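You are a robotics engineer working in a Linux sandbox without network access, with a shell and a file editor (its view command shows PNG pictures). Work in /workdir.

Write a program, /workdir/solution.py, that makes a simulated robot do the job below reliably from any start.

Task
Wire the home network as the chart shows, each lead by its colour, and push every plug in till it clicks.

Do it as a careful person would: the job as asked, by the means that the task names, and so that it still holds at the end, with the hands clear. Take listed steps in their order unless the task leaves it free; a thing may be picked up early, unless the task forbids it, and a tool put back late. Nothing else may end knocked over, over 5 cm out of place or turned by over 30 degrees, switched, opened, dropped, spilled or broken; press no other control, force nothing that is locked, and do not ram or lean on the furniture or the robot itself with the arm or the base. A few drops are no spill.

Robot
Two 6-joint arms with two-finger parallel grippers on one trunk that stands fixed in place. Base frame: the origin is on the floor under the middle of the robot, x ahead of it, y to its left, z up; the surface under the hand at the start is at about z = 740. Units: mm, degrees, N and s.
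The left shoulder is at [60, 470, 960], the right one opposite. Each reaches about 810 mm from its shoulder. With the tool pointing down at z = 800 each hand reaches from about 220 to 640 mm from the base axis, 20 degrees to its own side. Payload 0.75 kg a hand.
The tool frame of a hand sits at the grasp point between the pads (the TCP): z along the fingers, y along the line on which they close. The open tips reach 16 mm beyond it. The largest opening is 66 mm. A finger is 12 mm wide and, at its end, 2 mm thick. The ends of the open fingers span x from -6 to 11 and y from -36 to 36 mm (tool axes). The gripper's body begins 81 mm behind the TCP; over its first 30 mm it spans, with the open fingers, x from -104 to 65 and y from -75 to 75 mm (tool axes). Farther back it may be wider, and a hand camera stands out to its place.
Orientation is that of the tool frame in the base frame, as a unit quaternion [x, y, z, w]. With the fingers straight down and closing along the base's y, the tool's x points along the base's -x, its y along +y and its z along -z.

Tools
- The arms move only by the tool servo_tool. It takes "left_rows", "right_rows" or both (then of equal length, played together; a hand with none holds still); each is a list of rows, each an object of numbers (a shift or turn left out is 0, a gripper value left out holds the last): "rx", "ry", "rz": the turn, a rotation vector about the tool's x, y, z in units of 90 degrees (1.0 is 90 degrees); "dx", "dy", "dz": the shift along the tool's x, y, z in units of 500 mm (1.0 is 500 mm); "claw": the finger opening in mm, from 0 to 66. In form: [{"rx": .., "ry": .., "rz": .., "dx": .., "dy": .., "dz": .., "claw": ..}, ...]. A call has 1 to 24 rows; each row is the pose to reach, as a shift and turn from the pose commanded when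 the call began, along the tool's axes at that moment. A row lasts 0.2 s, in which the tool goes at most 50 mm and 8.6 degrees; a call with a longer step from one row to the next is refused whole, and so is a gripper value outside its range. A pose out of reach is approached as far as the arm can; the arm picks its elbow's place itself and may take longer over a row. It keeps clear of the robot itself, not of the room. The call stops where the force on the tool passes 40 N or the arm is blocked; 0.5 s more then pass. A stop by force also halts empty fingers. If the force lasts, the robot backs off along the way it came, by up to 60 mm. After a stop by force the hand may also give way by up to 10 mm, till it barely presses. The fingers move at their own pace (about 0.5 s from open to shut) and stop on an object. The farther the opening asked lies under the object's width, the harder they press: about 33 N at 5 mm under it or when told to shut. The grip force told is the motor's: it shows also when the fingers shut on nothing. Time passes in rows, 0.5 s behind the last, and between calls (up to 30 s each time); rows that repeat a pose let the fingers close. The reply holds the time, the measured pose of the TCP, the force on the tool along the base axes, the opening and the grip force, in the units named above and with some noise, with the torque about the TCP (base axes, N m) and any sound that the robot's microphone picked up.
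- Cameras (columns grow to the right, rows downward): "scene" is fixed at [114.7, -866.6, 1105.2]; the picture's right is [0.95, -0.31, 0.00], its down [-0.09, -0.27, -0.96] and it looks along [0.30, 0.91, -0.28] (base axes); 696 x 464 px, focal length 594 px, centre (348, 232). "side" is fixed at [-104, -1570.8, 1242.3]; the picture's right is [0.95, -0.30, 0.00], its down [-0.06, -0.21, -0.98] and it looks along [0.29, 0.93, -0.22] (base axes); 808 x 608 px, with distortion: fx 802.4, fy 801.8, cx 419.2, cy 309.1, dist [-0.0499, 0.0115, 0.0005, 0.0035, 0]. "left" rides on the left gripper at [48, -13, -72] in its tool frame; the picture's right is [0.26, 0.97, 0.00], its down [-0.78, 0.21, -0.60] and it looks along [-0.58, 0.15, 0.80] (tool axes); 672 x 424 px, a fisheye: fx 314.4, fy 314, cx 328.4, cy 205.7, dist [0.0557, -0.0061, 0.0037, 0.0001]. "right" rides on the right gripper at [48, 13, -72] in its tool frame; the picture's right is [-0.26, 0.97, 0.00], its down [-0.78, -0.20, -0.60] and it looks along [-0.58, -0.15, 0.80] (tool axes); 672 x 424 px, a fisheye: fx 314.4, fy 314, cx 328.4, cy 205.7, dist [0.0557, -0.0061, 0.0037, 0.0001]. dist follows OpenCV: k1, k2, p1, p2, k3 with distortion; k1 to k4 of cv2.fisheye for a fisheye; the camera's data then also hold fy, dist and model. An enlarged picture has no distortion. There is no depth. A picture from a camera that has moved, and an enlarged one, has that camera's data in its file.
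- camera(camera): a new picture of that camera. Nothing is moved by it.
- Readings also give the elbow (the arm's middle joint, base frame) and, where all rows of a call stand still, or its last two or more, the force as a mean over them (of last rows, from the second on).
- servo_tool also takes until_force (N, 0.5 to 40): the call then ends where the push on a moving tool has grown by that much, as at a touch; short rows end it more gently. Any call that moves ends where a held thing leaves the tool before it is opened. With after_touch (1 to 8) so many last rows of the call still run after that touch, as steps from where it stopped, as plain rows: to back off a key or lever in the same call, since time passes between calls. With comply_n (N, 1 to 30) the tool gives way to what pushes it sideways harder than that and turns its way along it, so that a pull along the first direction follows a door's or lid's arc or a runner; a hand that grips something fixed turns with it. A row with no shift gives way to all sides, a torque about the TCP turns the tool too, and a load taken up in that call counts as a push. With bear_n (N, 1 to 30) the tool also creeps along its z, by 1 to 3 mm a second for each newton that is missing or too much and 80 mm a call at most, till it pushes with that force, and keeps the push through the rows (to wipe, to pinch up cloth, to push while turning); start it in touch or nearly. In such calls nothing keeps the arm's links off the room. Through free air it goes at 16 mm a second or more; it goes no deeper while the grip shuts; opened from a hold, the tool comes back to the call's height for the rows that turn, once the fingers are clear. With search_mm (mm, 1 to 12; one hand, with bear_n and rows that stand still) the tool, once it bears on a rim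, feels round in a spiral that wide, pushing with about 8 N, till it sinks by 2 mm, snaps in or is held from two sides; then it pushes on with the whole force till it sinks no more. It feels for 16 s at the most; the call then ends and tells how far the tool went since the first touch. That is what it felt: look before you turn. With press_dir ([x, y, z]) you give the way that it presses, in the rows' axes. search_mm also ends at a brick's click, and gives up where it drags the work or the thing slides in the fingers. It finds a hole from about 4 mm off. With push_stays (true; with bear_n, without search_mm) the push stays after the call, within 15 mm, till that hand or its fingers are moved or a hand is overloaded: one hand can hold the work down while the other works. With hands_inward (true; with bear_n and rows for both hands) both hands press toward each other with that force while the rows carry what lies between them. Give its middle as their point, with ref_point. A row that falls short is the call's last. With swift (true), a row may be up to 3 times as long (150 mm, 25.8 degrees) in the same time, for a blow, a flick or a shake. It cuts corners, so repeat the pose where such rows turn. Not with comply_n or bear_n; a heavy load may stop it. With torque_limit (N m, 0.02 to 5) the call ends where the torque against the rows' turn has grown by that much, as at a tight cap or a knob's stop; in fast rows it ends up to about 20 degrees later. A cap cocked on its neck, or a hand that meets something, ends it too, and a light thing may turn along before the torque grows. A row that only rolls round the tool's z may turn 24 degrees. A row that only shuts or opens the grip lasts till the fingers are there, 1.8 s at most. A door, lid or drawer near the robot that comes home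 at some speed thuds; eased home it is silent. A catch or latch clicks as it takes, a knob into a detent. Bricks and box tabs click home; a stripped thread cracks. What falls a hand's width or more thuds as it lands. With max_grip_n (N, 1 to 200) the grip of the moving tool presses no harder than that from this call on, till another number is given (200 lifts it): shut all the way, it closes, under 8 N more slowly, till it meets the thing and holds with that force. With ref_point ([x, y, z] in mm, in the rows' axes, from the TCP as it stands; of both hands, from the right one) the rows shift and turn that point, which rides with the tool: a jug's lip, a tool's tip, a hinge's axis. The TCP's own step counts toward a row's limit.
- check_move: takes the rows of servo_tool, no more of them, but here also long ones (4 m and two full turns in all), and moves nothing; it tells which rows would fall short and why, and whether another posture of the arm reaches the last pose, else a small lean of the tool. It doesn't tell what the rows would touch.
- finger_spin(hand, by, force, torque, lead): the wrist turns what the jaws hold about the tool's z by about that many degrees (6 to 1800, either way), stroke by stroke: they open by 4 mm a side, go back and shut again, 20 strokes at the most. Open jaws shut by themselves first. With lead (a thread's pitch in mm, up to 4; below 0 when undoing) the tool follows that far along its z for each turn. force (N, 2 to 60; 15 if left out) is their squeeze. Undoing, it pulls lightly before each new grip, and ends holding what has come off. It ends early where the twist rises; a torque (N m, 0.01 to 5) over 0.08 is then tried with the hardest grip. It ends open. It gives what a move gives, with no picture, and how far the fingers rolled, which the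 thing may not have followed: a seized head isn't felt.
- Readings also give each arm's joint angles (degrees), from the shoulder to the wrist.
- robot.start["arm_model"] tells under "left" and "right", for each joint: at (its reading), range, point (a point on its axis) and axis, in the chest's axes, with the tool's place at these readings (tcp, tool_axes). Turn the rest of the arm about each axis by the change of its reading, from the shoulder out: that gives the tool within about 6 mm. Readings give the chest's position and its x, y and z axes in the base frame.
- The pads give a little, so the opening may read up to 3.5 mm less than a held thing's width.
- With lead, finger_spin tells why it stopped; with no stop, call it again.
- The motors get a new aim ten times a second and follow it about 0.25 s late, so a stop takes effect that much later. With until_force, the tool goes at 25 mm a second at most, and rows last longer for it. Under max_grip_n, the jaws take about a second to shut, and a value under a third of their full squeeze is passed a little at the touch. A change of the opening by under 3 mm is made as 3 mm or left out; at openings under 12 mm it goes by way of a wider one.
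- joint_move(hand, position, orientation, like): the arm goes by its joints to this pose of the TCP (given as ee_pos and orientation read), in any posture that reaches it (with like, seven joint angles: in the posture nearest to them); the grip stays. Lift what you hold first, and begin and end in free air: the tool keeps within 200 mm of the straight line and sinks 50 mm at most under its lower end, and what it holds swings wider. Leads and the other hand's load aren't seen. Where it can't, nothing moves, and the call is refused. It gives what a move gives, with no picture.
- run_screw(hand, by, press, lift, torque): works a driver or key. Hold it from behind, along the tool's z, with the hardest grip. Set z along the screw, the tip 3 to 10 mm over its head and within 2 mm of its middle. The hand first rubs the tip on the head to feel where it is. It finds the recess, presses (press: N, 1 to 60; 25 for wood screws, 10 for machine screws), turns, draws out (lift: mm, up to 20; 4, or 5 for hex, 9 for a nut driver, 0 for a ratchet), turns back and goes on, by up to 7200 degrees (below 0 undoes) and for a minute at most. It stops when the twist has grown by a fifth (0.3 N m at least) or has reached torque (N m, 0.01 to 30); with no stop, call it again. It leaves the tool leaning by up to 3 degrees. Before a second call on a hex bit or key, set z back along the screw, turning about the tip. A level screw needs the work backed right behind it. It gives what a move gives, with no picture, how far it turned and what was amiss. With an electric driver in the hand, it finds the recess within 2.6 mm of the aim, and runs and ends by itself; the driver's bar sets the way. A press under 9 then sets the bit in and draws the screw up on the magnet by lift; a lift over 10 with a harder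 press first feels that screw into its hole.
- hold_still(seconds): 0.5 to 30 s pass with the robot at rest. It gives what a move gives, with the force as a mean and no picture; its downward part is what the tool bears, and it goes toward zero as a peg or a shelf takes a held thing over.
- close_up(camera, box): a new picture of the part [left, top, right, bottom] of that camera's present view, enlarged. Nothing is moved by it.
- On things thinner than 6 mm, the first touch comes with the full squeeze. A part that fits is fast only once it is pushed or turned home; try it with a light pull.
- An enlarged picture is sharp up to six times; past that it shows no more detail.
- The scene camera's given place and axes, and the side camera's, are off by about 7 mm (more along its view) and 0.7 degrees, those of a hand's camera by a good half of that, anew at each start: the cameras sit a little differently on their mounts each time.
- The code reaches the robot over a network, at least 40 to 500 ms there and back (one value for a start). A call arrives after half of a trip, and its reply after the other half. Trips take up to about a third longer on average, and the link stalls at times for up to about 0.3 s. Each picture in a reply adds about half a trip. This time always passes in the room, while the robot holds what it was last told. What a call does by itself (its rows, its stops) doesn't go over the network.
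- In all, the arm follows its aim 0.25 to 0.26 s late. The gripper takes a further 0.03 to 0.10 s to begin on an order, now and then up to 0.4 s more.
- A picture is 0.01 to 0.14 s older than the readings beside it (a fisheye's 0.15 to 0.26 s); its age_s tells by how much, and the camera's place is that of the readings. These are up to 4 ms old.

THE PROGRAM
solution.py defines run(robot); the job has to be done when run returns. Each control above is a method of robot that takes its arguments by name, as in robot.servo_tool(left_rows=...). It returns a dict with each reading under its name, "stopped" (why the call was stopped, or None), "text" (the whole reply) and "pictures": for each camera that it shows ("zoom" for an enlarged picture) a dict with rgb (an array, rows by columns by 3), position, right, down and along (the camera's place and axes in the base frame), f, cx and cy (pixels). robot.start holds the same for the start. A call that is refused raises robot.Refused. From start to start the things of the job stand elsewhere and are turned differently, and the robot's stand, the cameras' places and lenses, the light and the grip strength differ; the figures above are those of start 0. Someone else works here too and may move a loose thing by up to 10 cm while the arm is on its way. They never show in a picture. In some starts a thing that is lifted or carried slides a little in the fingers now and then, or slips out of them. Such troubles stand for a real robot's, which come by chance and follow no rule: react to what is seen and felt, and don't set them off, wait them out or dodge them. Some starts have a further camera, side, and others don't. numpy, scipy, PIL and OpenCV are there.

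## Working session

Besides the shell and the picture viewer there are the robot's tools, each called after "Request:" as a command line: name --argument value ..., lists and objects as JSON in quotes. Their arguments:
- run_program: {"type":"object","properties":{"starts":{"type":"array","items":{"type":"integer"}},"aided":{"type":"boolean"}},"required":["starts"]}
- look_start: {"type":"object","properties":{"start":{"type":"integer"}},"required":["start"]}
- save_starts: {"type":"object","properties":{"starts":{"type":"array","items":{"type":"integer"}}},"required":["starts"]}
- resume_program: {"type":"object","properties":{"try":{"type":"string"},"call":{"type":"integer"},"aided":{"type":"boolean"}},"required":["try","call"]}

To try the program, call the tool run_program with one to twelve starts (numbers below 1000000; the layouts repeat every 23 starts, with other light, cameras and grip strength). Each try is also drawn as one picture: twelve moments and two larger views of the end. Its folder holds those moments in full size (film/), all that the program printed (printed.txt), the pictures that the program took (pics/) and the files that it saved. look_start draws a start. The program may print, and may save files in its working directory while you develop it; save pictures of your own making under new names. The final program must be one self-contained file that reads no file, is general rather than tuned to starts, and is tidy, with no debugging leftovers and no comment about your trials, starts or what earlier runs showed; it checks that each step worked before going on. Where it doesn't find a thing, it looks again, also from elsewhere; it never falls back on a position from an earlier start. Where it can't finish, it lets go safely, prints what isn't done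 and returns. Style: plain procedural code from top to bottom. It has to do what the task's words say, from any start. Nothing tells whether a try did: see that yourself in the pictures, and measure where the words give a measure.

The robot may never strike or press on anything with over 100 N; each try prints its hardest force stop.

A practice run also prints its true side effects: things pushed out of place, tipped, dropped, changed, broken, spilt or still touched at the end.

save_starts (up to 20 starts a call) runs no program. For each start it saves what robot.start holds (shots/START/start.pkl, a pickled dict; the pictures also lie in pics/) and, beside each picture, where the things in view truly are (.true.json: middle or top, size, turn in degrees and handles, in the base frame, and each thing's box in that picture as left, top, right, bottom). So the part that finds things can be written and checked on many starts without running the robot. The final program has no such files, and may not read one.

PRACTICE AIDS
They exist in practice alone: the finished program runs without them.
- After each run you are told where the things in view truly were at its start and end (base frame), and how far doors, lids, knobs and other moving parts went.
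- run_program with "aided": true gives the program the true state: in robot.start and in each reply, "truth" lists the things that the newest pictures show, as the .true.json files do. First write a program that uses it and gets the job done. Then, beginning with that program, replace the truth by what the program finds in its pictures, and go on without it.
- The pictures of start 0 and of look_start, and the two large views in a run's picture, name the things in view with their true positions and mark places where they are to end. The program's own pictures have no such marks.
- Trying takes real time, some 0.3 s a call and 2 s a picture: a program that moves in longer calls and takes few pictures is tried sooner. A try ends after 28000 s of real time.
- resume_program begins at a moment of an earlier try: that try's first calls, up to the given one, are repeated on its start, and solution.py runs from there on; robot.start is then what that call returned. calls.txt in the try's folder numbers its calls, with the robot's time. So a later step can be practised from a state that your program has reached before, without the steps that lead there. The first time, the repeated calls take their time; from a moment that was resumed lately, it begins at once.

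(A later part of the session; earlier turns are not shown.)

```bash
cd /workdir && df -h /workdir /tmp | cat; du -sh runs/029_start104 runs; ls runs/029_start104; cat src/a_geom.py src/b_finger.py src/c_row.py
```

```text
Filesystem      Size  Used Avail Use% Mounted on
/dev/vda        252G   17G   65G  21% /
/dev/vda        252G   17G   65G  21% /
218M	runs/029_start104
14G	runs
calls.txt
film
film.png
log.pkl
log.txt
pics
pics.pkl
printed.txt
solution.py
"""Wire the home network as the chart shows.

The hand cameras find the row of devices, the chart and the loose plugs. One plug at a time is then moved, in an order
that keeps the leads from hooking each other, and pushed into its socket till it clicks. At the end every socket is
looked at once more. A pose is a pair (axes, place); lengths are in mm, angles in degrees, forces in N.
"""
import cv2
import numpy as np
from scipy.ndimage import gaussian_filter1d
from scipy.spatial.transform import Rotation

X, Y, Z = np.eye(3)
DOWN = np.diag([-1.0, 1.0, -1.0])


def unit(v):
    v = np.asarray(v, float)
    return v / np.maximum(np.linalg.norm(v, axis=-1, keepdims=True), 1e-9)


def turn(degrees):
    return Rotation.from_rotvec(degrees, degrees=True).as_matrix()


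def angles(R):
    return Rotation.from_matrix(R).as_rotvec(degrees=True)


def orthonormal(R):
    u, _, vt = np.linalg.svd(R)
    return u @ vt


def tool_axes(pitch, yaw=0.0):
    """Fingers straight down, swung forward by pitch, then turned about the vertical by yaw."""
    return turn(Z * yaw) @ turn(-Y * pitch) @ DOWN


def shifted(pose, x):
    """A pose (axes, place) after a shift x[:3] and a turn x[3:] about its own origin."""
    return turn(x[3:]) @ pose[0], pose[1] + x[:3]


def chain(a, b):
    return a[0] @ b[0], a[0] @ b[1] + a[1]


def inverse(a):
    return a[0].T, -a[0].T @ a[1]


def jacobian(f, x, eps=1e-3):
    r = f(x)
    return r, np.stack([(f(x + eps * e) - r) / eps for e in np.eye(len(x))], -1)


def least_squares(f, x, rounds):
    for _ in range(rounds):
        r, J = jacobian(f, x)
        x = x - np.linalg.solve(J.T @ J + 1e-6 * np.eye(len(x)), J.T @ r)
    return x


def pixels(pic, Q):
    """Pixels of points given in the camera's own axes."""
    x, y, z = Q[..., 0], Q[..., 1], Q[..., 2]
    if pic.get("model") == "fisheye":
        r = np.hypot(x, y) + 1e-9
        t = np.arctan2(r, z)
        s = t * np.polyval(list(pic["dist"][::-1]) + [1], t * t) / r
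    else:
        s = 1 / np.maximum(z, 1e-3)
    return np.stack([pic["f"] * x * s + pic["cx"] - 0.5, pic.get("fy", pic["f"]) * y * s + pic["cy"] - 0.5], -1)


def project(pic, pose, P):
    return pixels(pic, (np.asarray(P, float) - pose[1]) @ pose[0])


def rays(pic, uv):
    """Unit rays of pixels, in the camera's own axes."""
    a = (uv[..., 0] + 0.5 - pic["cx"]) / pic["f"]
    b = (uv[..., 1] + 0.5 - pic["cy"]) / pic.get("fy", pic["f"])
    if pic.get("model") != "fisheye":
        return unit(np.stack([a, b, np.ones_like(a)], -1))
    r = np.hypot(a, b) + 1e-9
    t = r
    for _ in range(12):
        t = r / np.polyval(list(pic["dist"][::-1]) + [1], t * t)
    return np.stack([a / r * np.sin(t), b / r * np.sin(t), np.cos(t)], -1)


def sample(img, uv, mode=cv2.INTER_LINEAR, outside=None):
    m = uv.reshape(-1, uv.shape[-2], 2).astype(np.float32)
    border = cv2.BORDER_REPLICATE if outside is None else cv2.BORDER_CONSTANT
    out = cv2.remap(img, m[..., 0], m[..., 1], mode, borderMode=border, borderValue=outside or 0)
    return out.reshape(uv.shape[:-1] + img.shape[2:])


def find_edges(img, uv, normal, polarity, reach, blur=1.0):
    """Offset along each normal to the best edge within reach, and its strength."""
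    s = np.arange(-reach - 3, reach + 3.01, 0.5)
    along = np.c_[-normal[:, 1], normal[:, 0]]
    line = uv[:, None] + s[None, :, None] * normal[:, None]
    profile = sum(sample(img, line + k * along[:, None]) for k in (-1, 0, 1)) / 3
    g = gaussian_filter1d(profile, 2 * blur, axis=1, order=1) * 2
    polarity = np.broadcast_to(polarity, len(uv))[:, None]
    if g.ndim == 3:
        g = np.sqrt((g ** 2).mean(2)) * (g.mean(2) * polarity >= 0)
    else:
        g = np.where(polarity == 0, abs(g), g * polarity)
    peak = (g >= np.roll(g, 1, 1)) & (g > np.roll(g, -1, 1)) & (abs(s) <= reach)
    score = np.where(peak, g * np.exp(-0.5 * (s / reach) ** 2), 0)
    k = np.clip(score.argmax(1), 1, len(s) - 2)
    i = np.arange(len(k))
    a, b, c = g[i, k - 1], g[i, k], g[i, k + 1]
    offset = s[k] + 0.5 * np.clip(0.5 * (a - c) / np.minimum(a - 2 * b + c, -1e-6), -1, 1)
    return offset, np.where(score[i, k] > 0, b, 0)


def fill_hull(mask, pic, Q):
    """Paint the outline of the convex body with corners Q (camera axes) into mask."""
    d = unit(Q)
    mid = unit(d.mean(0))
    e1 = unit(np.cross(mid, Y))
    flat = np.c_[d @ e1, d @ np.cross(mid, e1)] / np.maximum(d @ mid, 0.05)[:, None]
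    hull = Q[cv2.convexHull(flat.astype(np.float32), returnPoints=False)[:, 0]]
    f = np.linspace(0, 1, 8)[None, :, None]
    ring = (hull[:, None] * (1 - f) + np.roll(hull, -1, 0)[:, None] * f).reshape(-1, 3)
    if pic.get("model") != "fisheye":
        ring[:, 2] = np.maximum(ring[:, 2], 2)
    cv2.fillPoly(mask, [np.round(np.clip(pixels(pic, ring), -9000, 9000)).astype(np.int32)], 1)


def grow(mask, radius):
    k = 2 * int(round(radius)) + 1
    return cv2.dilate(mask.astype(np.uint8), cv2.getStructuringElement(cv2.MORPH_ELLIPSE, (k, k))) > 0


# Outline of a finger in the tool frame (y from its inner face): from, to, samples, side of the picture it faces.
FINGER_EDGES = [((9.7, 4.39, 11), (16.85, 20.2, -25), 16, 1),
                ((6.4, -0.07, 16.2), (1.4, -0.07, 16.2), 5, -1),
                ((-3.5, 0.61, 9), (-21.55, 5.66, -40), 16, -1)]
FINGER_PARTS = [[(8.7, 0, 16.3), (8.7, 2.2, 16.3), (-0.9, 0, 16.3), (-0.9, 2.2, 16.3), (-29, 7.6, -60),
                 (19, 4, -38), (19.5, 26, -38), (-29, 30, -60)],
                [(19, 3, -38), (19, 30, -38), (26, 5, -47), (26, 32, -47), (27, 32, -57), (27, 6, -57),
                 (22, 32, -72), (20, 6, -72), (-29, 7.6, -60), (-29, 8, -72), (-29, 32, -72)]]


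def given_pose(pic):
    axes = np.array([pic["right"], pic["down"], pic["along"]], float).T
    return orthonormal(axes), np.array(pic["position"], float)


def finger_outline(pic, mount, gap):
    places, normals = [], []
    for side in (-1, 1):
        for a, b, count, facing in FINGER_EDGES:
            P = np.linspace(a, b, count)
            P[:, 1] = side * (P[:, 1] + gap / 2)
            uv = project(pic, mount, P)
            d = unit(project(pic, mount, P + 0.5 * unit(P[-1] - P[0])) - uv)
            places.append(uv)
            normals.append(np.c_[d[:, 1], -d[:, 0]] * facing * side)
    return np.vstack(places), np.vstack(normals)


def calibrate_mount(pic, mount, gap):
    """The camera's true place on the hand, from the outline of the fingers."""
    img = 100 * np.log(cv2.cvtColor(pic["rgb"], cv2.COLOR_RGB2GRAY).astype(np.float32) + 40)
    x = np.zeros(6)
    for reach in (30, 15, 6, 3, 2):
        uv, n = finger_outline(pic, shifted(mount, x), gap)
        offset, strength = find_edges(img, uv, n, 1, reach)
        found = uv + n * offset[:, None]

        def miss(x):
            return ((finger_outline(pic, shifted(mount, x), gap)[0] - found) * n).sum(1) / max(reach / 6, 0.3)

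        for _ in range(4):
            w = (strength > 8) / np.sqrt(1 + miss(x) ** 2)
            x = least_squares(lambda x: np.r_[miss(x) * w, x / [3, 3, 4, 0.3, 0.3, 0.3]], x, 1)
    return shifted(mount, x)


def finger_mask(pic, mount, gap, margin=3):
    """Where the picture shows the hand's own fingers, or nothing at all."""
    mask = np.zeros(pic["rgb"].shape[:2], np.uint8)
    for side in (-1, 1):
        for part in FINGER_PARTS:
            P = np.array(part, float)
            P[:, 1] = side * (P[:, 1] + gap / 2)
            fill_hull(mask, pic, (P - mount[1]) @ mount[0])
    mask = grow(mask, margin * pic["f"] / 314)
    if pic.get("model") == "fisheye":
        v, u = np.mgrid[:mask.shape[0], :mask.shape[1]]
        mask |= np.hypot(u - pic["cx"], v - pic["cy"]) > 1.18 * pic["f"]
    return mask


# The row of devices. Its frame is the frame of the whole job: x = 0 on the fronts, y = 0 in the middle of the
# router, z = 0 on the table.
SOCKET_NAMES = ["modem LINE", "modem LAN", "router WAN", "router 1", "router 2", "router 3",
                "backup drive", "phone adapter", "doorbell hub"]
SOCKET_Z = 33.0
SOCKETS = np.array([[0, y, SOCKET_Z] for y in (240, 180, 75, 25, -25, -75, -180, -285, -385)])
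ON_DARK_CASE = np.array([0, 0, 1, 1, 1, 1, 1, 0, 0], bool)
CASES = [(325, 395, 56), (145, 275, 61.6), (-110, 110, 61.6), (-222.5, -137.5, 76.7), (-325, -245, 61.6),
         (-425, -345, 61.6)]
CASE_FRONT, CASE_BACK, CASE_BOTTOM, CASE_ROUNDING = 0.5, 85.0, 12.4, 3.2


def socket_marks(pic, pose, mask):
    """Dark holes in lighter frames, seen on the plane of the fronts."""
    y, z = np.arange(620, -620, -1.0), np.arange(150, -80, -1.0)
    uv = project(pic, pose, np.stack(np.broadcast_arrays(0.0, y[None], z[:, None]), -1))
    grey = cv2.cvtColor(pic["rgb"], cv2.COLOR_RGB2GRAY).astype(np.float32)
    img = np.log(sample(grey, uv) + 25)
    seen = sample((~mask).astype(np.uint8), uv, cv2.INTER_NEAREST, 0)

    def mean(w, h, right=0, down=0):
        return np.roll(cv2.blur(img, (w, h)), (-down, -right), (0, 1))

    frame = np.array([mean(3, 9, -9), mean(3, 9, 9), mean(13, 3, 0, -7), mean(13, 3, 0, 7)])
    collar = np.array([mean(5, 9, -7), mean(5, 9, 7), mean(9, 3, 0, -6), mean(9, 3, 0, 6)])
    score = np.maximum(frame.min(0) - mean(9, 5) - 0.5 * np.ptp(frame, axis=0),
                       collar.min(0) - mean(3, 3) - np.ptp(collar, axis=0))
    score *= cv2.erode(seen, np.ones((15, 19), np.uint8), borderValue=0)
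    i, j = np.nonzero((score == cv2.dilate(score, np.ones((15, 15), np.uint8))) & (score > 0.12))
    best = np.argsort(-score[i, j])[:14]
    i, j = i[best], j[best]
    dark = np.minimum(mean(3, 9, -15), mean(3, 9, 15))[i, j] - frame.mean(0)[i, j] < -0.15
    return np.c_[y[j], z[i]], uv[i, j], score[i, j], dark


def match_sockets(pic, pose, mask, doubt):
    """The few camera poses that best explain the socket marks."""
    yz, uv, score, dark = socket_marks(pic, pose, mask)
    fits = dark[:, None] == ON_DARK_CASE[None]

    def expected(x):
        return project(pic, shifted(pose, x), SOCKETS)

    matches = []
    for mark, socket in zip(*np.nonzero(fits)):
        if abs(yz[mark, 0] - SOCKETS[socket, 1]) > 3 * doubt[1] + 70 or abs(yz[mark, 1] - SOCKET_Z) > 85:
            continue
        marks, sockets, x = [mark], [socket], np.zeros(6)
        x[1] = SOCKETS[socket, 1] - yz[mark, 0]

        def miss(x):
            return np.r_[(expected(x)[sockets] - uv[marks]).ravel() / 1.5, x / doubt]

        while True:
            x = least_squares(miss, x, 3)
            u, J = jacobian(expected, x)
            known = np.diag(doubt ** -2) + np.einsum("kia,kib->ab", J[sockets], J[sockets]) / 1.5 ** 2
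            spread = J @ np.linalg.inv(known) @ J.transpose(0, 2, 1) + 4 * np.eye(2)
            d = uv[:, None] - u[None]
            far = np.einsum("aki,kij,akj->ak", d, np.linalg.inv(spread), d)
            far[~fits] = far[marks] = far[:, sockets] = 99
            if far.min() > 9:
                break
            a, k = np.unravel_index(far.argmin(), far.shape)
            marks.append(a)
            sockets.append(k)
        total = (20 * np.minimum(score[marks], 0.5) + 4).sum() - (miss(x) ** 2).sum()
        matches.append((total, x))
    best = []
    for total, x in sorted(matches, key=lambda m: -m[0]):
        if total > 0 and len(best) < 3 and all(np.linalg.norm(x[:3] - other[:3]) > 8 for other in best):
            best.append(x)
    return [shifted(pose, x) for x in best]


def row_edges(eye, filled):
    """Samples on the row's visible edges: place, direction, outward normal, polarity, weight, spread."""
    out = []

    def add(a, b, count, normal, polarity, weight, spread, rounding=0.0):
        P, t = np.linspace(a, b, count), unit(np.subtract(b, a))
        n = np.tile(normal, (count, 1))
        if rounding:
            n = unit(np.cross(t, P - eye))
            n *= np.sign(n @ normal)[:, None]
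        out.append(np.c_[P + rounding * n, np.tile(t, (count, 1)), n, np.tile([polarity, weight, spread], (count, 1))])

    for k, (_, y, z) in enumerate(SOCKETS):
        rings = [(11.15, 9.15, -1, 1.0) if ON_DARK_CASE[k] else (11.15, 9.15, 1, 0.7)]
        if k > 0 and k not in filled:
            rings.append((6.5, 4.5, 1, 1.0))
        for w, h, polarity, weight in rings:
            for s in (-1, 1):
                if k not in filled or s > 0:
                    add((0, y - w + 2, z + s * h), (0, y + w - 2, z + s * h), 5, s * Z, polarity, weight, 0.3)
                if k not in filled:
                    add((0, y + s * w, z - h + 2), (0, y + s * w, z + h - 2), 4, s * Y, polarity, weight, 0.3)
    r, m = CASE_ROUNDING, 7
    front, back, bottom = CASE_FRONT + r, CASE_BACK - r, CASE_BOTTOM
    for y0, y1, top in CASES:
        count = int((y1 - y0) / 13)
        add((front, y0 + m, bottom + r), (front, y1 - m, bottom + r), count, -X - Z, 0, 0.3, 0.5, r)
        if eye[2] > top + 8:
            add((back, y0 + m, top - r), (back, y1 - m, top - r), count, X + Z, 0, 0.6, 0.5, r)
        for y, s in ((y0 + r, -1), (y1 - r, 1)):
            beside = (eye[1] - y) * s
            if beside < -2:
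                add((front, y, bottom + m), (front, y, top - m), 5, s * Y - X, 0, 0.6, 0.5, r)
                if eye[2] > top + 8:
                    add((m, y, top - r), (back - m, y, top - r), 6, s * Y + Z, 0, 0.6, 0.5, r)
            if beside > 28:
                add((back, y, bottom + m), (back, y, top - m), 4, s * Y + X, 0, 0.6, 0.5, r)
    E = np.vstack(out)
    d = E[:, :3] - eye
    for y0, y1, top in CASES:
        a, b = ([2, y0 + 2, 14] - eye) / d, ([CASE_BACK - 2, y1 - 2, top - 2] - eye) / d
        first, last = np.minimum(a, b).max(1), np.maximum(a, b).min(1)
        E[(first < last) & (first < 0.97), 10] = 0
    E = E[E[:, 10] > 0]
    return E[:, :3], E[:, 3:6], E[:, 6:9], E[:, 9], E[:, 10], E[:, 11]


def in_view(mask, uv, border=4):
    h, w = mask.shape
    u, v = np.round(uv).astype(int).T
    ok = (u > border) & (u < w - 1 - border) & (v > border) & (v < h - 1 - border)
    ok[ok] = ~mask[v[ok], u[ok]]
    return ok


def fit_row(shots, pose, prior, doubt, filled, reaches):
    """Refine a camera pose on the row's edges in its shots (picture, mask).

    Gives the pose, the number of edge samples that fit and their share.
    """
    hits, share = 0, 0.0
    for reach in reaches:
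        P, T, N, polarity, weight, spread = row_edges(pose[1], filled)
        samples = []
        for pic, mask in shots:
            zoom = pic["f"] / 314
            uv = project(pic, pose, P)
            t = unit(project(pic, pose, P + 0.2 * T) - uv)
            n = np.c_[t[:, 1], -t[:, 0]]
            scale = ((project(pic, pose, P + 0.2 * N) - uv) * n).sum(1) / 0.2
            n *= np.sign(scale)[:, None]
            ok = in_view(mask, uv) & ((P - pose[1]) @ pose[0][:, 2] > 10) & ((abs(scale) > 0.6) | (polarity == 0))
            if ok.sum() < 4:
                continue
            offset, strength = find_edges(pic["rgb"].astype(np.float32), uv[ok], n[ok], polarity[ok],
                                          reach * zoom, 0.8 * zoom ** 0.5)
            near = np.clip(200 / np.linalg.norm(P[ok] - pose[1], axis=1), 0, 1)
            trust = weight[ok] * near * np.clip(strength / 6, 0, 1) * (strength > 2)
            samples.append((pic, P[ok], n[ok], uv[ok] + n[ok] * offset[:, None], trust, spread[ok] * zoom ** 0.6))
        if sum(len(s[1]) for s in samples) < 12:
            return pose, 0, 0.0
        trust = np.concatenate([s[4] for s in samples])

        def miss(x):
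            return np.concatenate([((project(pic, shifted(pose, x), Q) - found) * n).sum(1) / width
                                   for pic, Q, n, found, _, width in samples]) / max(1, reach / 2)

        def stray(x):
            R, p = shifted(pose, x)
            return np.r_[p - prior[1], angles(R @ prior[0].T)] / doubt

        x = np.zeros(6)
        for _ in range(3):
            w = 0.5 * trust / np.sqrt(1 + miss(x) ** 2)
            x = least_squares(lambda x: np.r_[miss(x) * w, stray(x)], x, 1)
        good = (abs(miss(x)) < 2.2) & (trust > 0)
        hits, share = int(good.sum()), float(good.mean())
        pose = shifted(pose, x)
    return pose, hits, share


def locate(shots, prior, doubt, filled):
    """The camera's pose in the row's frame: the best of the guesses, each refined on the edges."""
    guesses = [prior] + match_sockets(shots[0][0], prior, shots[0][1], doubt)
    guesses += [(prior[0], prior[1] + reach * doubt[2] * np.array(way)) for reach in (1, -1, 2, -2)
                for way in ((1, 1, 0), (1, -1, 0), (0, 0, 1), (1, 0, 0), (0, 1, 0))]
    fits = [fit_row(shots[:1], guess, prior, doubt, filled, (8, 5, 3, 2)) for guess in guesses]
    best = max(fits, key=lambda fit: fit[1] * fit[2])
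    return fit_row(shots, best[0], prior, doubt, filled, (2, 1.5))
```

```bash
cd /workdir && cat src/d_colour.py src/e_plug.py
```

```text
# The leads and their plugs, as the hand cameras see them.
COLOURS = ["white", "yellow", "blue", "green", "red"]


def lead_strengths(rgb, table):
    """For each lead colour a picture that is near 0 on the table and near 1 on that lead; and the brightness."""
    img = rgb.astype(np.float32)
    wood = img[table & (img[..., 0] > img[..., 1]) & (img[..., 1] > 1.08 * img[..., 2])]
    if len(wood) < 500:
        wood = img[table] if table.any() else img.reshape(-1, 3)
    wood = np.median(wood[wood[:, 1] >= np.median(wood[:, 1])], axis=0) + 1
    r, g, b = np.moveaxis(img / wood, 2, 0)
    headroom = float(np.clip((255 / wood[2] - 1) / 0.9, 0.22, 1))
    gain = 1 / max(headroom, 0.6)
    lead = {"white": np.minimum(b - r, 2.5 * (r - 0.42 * b)) / (0.55 * headroom),
            "yellow": np.maximum(np.minimum(r, g) - b - 2.2 * np.maximum(r - g, 0), -0.05) * gain / 0.62,
            "blue": np.minimum(b - 1.6 * r, 1.6 * (b - g)) * gain / 1.1 + 0.15,
            "green": np.minimum(g - r, 2.0 * (g - b)) * gain / 0.65,
            "red": (r - np.maximum(g, b)) * gain / 0.7}
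    return lead, np.maximum(np.maximum(r, g), b)


# A plug in its own frame: x toward the nose, z up.
BODY_BACK, BODY_FRONT, BODY_HALF, BODY_ROUNDING = -14.0, 12.0, 7.5, 2.0
BOOT_END, BOOT_RADII = -24.0, (4.75, 3.0)
NOSE_TIP = 24.0
NOSE_TIPS = {colour: NOSE_TIP - 3 * (colour == "white") for colour in COLOURS}


def plug_outline(eye):
    """Samples on the outline of body and boot as seen from eye: place, direction and outward normal."""
    r = BODY_ROUNDING
    half = np.array([(BODY_FRONT - BODY_BACK) / 2, BODY_HALF, BODY_HALF]) - r
    middle = X * (BODY_FRONT + BODY_BACK) / 2
    out = []
    for t, a, b in ((X, Y, Z), (Y, Z, X), (Z, X, Y)):
        length = half @ t - 0.5
        for u, v in ((a, b), (-a, b), (a, -b), (-a, -b)):
            centre = middle + half * (u + v)
            n = unit(np.cross(t, centre - eye))
            n *= np.sign(n @ (u + v))
            if min(n @ u, n @ v) > -0.03:
                s = np.linspace(-length, length, int(length) + 1)[:, None]
                out.append(np.c_[centre + r * n + s * t, np.tile(np.r_[t, n], (len(s), 1))])
    slope = (BOOT_RADII[0] - BOOT_RADII[1]) / (BODY_BACK - BOOT_END)
    lean = slope * (eye[0] - BODY_BACK + BOOT_RADII[0] / slope) / np.hypot(eye[1], eye[2])
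    if abs(lean) < 0.95:
        for side in (-1, 1):
            phi = np.arctan2(eye[2], eye[1]) + side * np.arccos(lean)
            n = np.array([0, np.cos(phi), np.sin(phi)])
            P = np.linspace(X * BODY_BACK + BOOT_RADII[0] * n, X * BOOT_END + BOOT_RADII[1] * n, 9)[1:-1]
            out.append(np.c_[P, np.tile(np.r_[unit(P[0] - P[-1]), unit(n - slope * X)], (len(P), 1))])
    E = np.vstack(out)
    E = E[~meets_plug(eye, E[:, :3] + 0.8 * E[:, 6:])]
    return E[:, :3], E[:, 3:6], E[:, 6:]


def meets_plug(eye, P):
    """Whether the sight lines from eye through the points P meet the body, the boot or the lead's first bit."""
    d = P - eye
    d[abs(d) < 1e-6] = 1e-6
    half = BODY_HALF - 0.4 * BODY_ROUNDING
    a, b = ([BODY_BACK + 0.5, -half, -half] - eye) / d, ([BODY_FRONT - 0.5, half, half] - eye) / d
    hit = np.minimum(a, b).max(1) < np.maximum(a, b).min(1)
    x = np.linspace(BODY_BACK, BOOT_END - 20, 32)
    radius = np.interp(x, [BOOT_END - 1, BOOT_END, BODY_BACK], [2.5, BOOT_RADII[1], BOOT_RADII[0]])
    across = np.linalg.norm(np.cross((x[:, None] * X - eye)[None], unit(d)[:, None]), axis=2)
    return hit | (across < radius).any(1)


def fit_plug(views, colour, plug, prior, doubt, reaches):
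    """Refine a plug's pose on its outline in the views. Gives the pose and the share of the outline that fits.

    The doubt about the prior is given along and about the prior's own axes, the reaches in mm.
    """
    share = 0.0
    for reach in reaches:
        samples = []
        for view in views:
            pic, camera = view["pic"], view["camera"]
            local = chain(inverse(plug), camera)
            P, T, N = plug_outline(local[1])
            uv = project(pic, local, P)
            t = unit(project(pic, local, P + 0.2 * T) - uv)
            n = np.c_[t[:, 1], -t[:, 0]]
            scale = ((project(pic, local, P + 0.2 * N) - uv) * n).sum(1) / 0.2
            n *= np.sign(scale)[:, None]
            scale = float(np.median(abs(scale)))
            ok = in_view(view["mask"], uv)
            if ok.sum() < 8:
                continue
            P, uv, n = P[ok], uv[ok], n[ok]
            blur = max(0.8, 0.25 * scale)
            offset, strength = find_edges(view["hue"][colour], uv, n, -1, max(reach * scale, 1.5), blur)
            strength = np.clip((strength * np.hypot(blur, 1.2) - 0.04) / 0.08, 0, 1)
            samples.append((pic, camera, P, n, uv + n * offset[:, None], strength, scale))
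        if not samples:
            return plug, 0.0
        spread = np.concatenate([np.full(len(s[2]), max(reach / 5, 0.15, 0.3 / s[6])) for s in samples])
        strength = np.concatenate([s[5] for s in samples])
        leeway = np.concatenate([np.full(len(s[2]), 0.3 + 0.9 / s[6]) for s in samples])

        def miss(x):
            back = inverse(shifted(plug, x))
            return np.concatenate([((project(pic, chain(back, camera), P) - found) * n).sum(1) / scale
                                   for pic, camera, P, n, found, _, scale in samples]) / spread

        def stray(x):
            R, p = chain(inverse(prior), shifted(plug, x))
            return np.r_[p, angles(R)] / doubt

        x = np.zeros(6)
        for _ in range(3):
            w = 0.5 * strength / np.sqrt(1 + miss(x) ** 2)
            x = least_squares(lambda x: np.r_[miss(x) * w, stray(x)], x, 1)
        share = float((strength * (abs(miss(x)) * spread < leeway)).mean())
        plug = shifted(plug, x)
    return plug, share


def plug_score(view, colour, plug, shifts):
    """How well the plug, moved by each of the shifts, explains the lead's colour in the view."""
    R, p = plug
    P, _, N = plug_outline(R.T @ (view["camera"][1] - p))
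    boot = np.linspace(X * (BODY_BACK - 4), X * (BOOT_END - 8), 6)
    ahead = np.array([[x, y, 4.0] for x in (NOSE_TIP - 2, NOSE_TIP + 3) for y in (-3, 0, 3)])
    points = np.vstack([P - 1.6 * N, P + 1.6 * N, boot, ahead]) @ R.T + p
    uv = project(view["pic"], view["camera"], points[None] + shifts[:, None])
    value = sample(view["presence"][colour], uv, outside=0.4)
    k = len(P)
    return (value[:, :k].mean(1) - value[:, k:2 * k].mean(1)
            + 0.25 * (value[:, 2 * k:-len(ahead)].mean(1) - value[:, -len(ahead):].mean(1)))


def make_view(pic, camera, mask, table):
    """A picture with its camera's pose and the lead colours found in it."""
    lead, brightness = lead_strengths(pic["rgb"], table & ~mask)
    zoom = pic["f"] / 314
    soft = {c: cv2.GaussianBlur(lead[c], (0, 0), 0.7 * zoom ** 0.5) for c in COLOURS}
    coloured = {c: soft[c] > 0.35 for c in COLOURS[1:]}
    soft["white"][grow(coloured["blue"] | coloured["green"], 2 * zoom ** 0.5)] = 0
    presence = {}
    for c in COLOURS:
        unknown = mask | np.any([m for k, m in coloured.items() if k != c], axis=0)
        presence[c] = np.where(unknown, np.float32(0.4), np.clip((soft[c] - 0.15) / 0.5, 0, 1))
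    hue = {c: lead[c] * (2.0 if c in ("white", "blue") else 1.3) / (brightness + 0.15) for c in COLOURS}
    return {"pic": pic, "camera": camera, "mask": mask, "hue": hue, "soft": soft, "presence": presence}


def table_pixels(pic, camera, depth=235):
    """The pixels that look onto the table in front of the row, up to a depth from it."""
    h, w = pic["rgb"].shape[:2]
    d = rays(pic, np.stack(np.meshgrid(np.arange(0, w, 4.0), np.arange(0, h, 4.0)), -1)) @ camera[0].T
    P = camera[1] - d * (camera[1][2] / np.minimum(d[..., 2:], -1e-3))
    on = (P[..., 0] > -depth) & (P[..., 0] < -15) & (abs(P[..., 1]) < 600)
    return cv2.resize(on.astype(np.uint8), (w, h), interpolation=cv2.INTER_NEAREST) > 0


def find_plugs(view, colour):
    """The plugs of a colour that lie on the table in this view, best first: pose and score."""
    pic, camera = view["pic"], view["camera"]
    x, y = np.arange(-330.0, -14.0), np.round(camera[1][1]) + np.arange(-400.0, 400.0)
    grid = np.stack(np.broadcast_arrays(x[:, None], y[None], BODY_HALF), -1)
    uv = project(pic, camera, grid)
    top = sample(np.where(view["mask"], 0, np.clip(view["soft"][colour], 0, 0.7) / 0.7), uv, outside=0)
    top[np.linalg.norm(grid - camera[1], axis=2) > min(2.6 * camera[1][2], 420) + 40] = 0
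    blob = cv2.GaussianBlur(top, (0, 0), 4.5)
    thick = blob - 0.7 * cv2.GaussianBlur(top, (0, 0), 14)
    i, j = np.nonzero((thick == cv2.dilate(thick, np.ones((13, 13), np.uint8))) & (blob > 0.45) & (thick > 0.25))
    shifts = np.array([[a, b, 0] for a in np.arange(-7.5, 8, 1.5) for b in np.arange(-7.5, 8, 1.5)])
    arc = np.array([turn(Z * yaw) @ X * 27 for yaw in range(-70, 71, 4)])
    found = []
    for k in np.argsort(-thick[i, j])[:6]:
        best = (-1, None)
        for yaw in range(0, 360, 10):
            plug = (turn(Z * yaw), grid[i[k], j[k]])
            score = plug_score(view, colour, plug, shifts)
            if score.max() > best[0]:
                best = (score.max(), (plug[0], plug[1] + shifts[score.argmax()]))
        plug, share = fit_plug([view], colour, best[1], best[1], np.array([5, 5, 0.7, 2, 2, 15]), (2.5, 1.5, 1.0))
        runs_on = sample(view["presence"][colour], project(pic, camera, arc @ plug[0].T + plug[1])[None]).max()
        score = plug_score(view, colour, plug, np.zeros((1, 3)))[0] - 0.5 * max(runs_on - 0.4, 0)
        found.append({"colour": colour, "pose": plug, "share": share, "score": float(score)})
    found.sort(key=lambda f: -f["score"])
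    return [f for k, f in enumerate(found)
            if all(np.linalg.norm(f["pose"][1] - g["pose"][1]) > 12 for g in found[:k])]


def passes_under(lower, upper):
    """Given where two leads show in a picture: where the first goes under the other and comes out again."""
    count, label = cv2.connectedComponents(cv2.dilate(lower.astype(np.uint8), None))
    label = np.where(lower & (np.bincount(label[lower], minlength=count) > 25)[label], label, 0).astype(np.float32)
    cover = grow(upper, 2) & (label == 0)
    high, low = label, np.where(label > 0, label, count)
    for _ in range(13):
        high, low = np.where(cover, cv2.dilate(high, None), high), np.where(cover, cv2.erode(low, None), low)
    return cover & (high > low)


def lead_pixels(view):
    """For each colour, where its lead shows in front of the row. White lies apart from the rest and is left out."""
    free = table_pixels(view["pic"], view["camera"], 450) & ~view["mask"]
    shown = {colour: (view["soft"][colour] > 0.35) & (colour != "white") for colour in COLOURS}
    for colour in ("green", "red"):
        shown[colour] |= (view["soft"][colour] > 0.15) & (cv2.blur(view["hue"][colour], (3, 3)) > 0.6)
    return [shown[colour] & free for colour in COLOURS]


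def layering(views):
    """over[a, b]: whether lead a is seen to lie on lead b."""
    votes = np.zeros((len(COLOURS), len(COLOURS)))
    for view in views:
        votes += [[a is not b and passes_under(b, a).any() for b in view["leads"]] for a in view["leads"]]
    return votes > votes.T / 2
```

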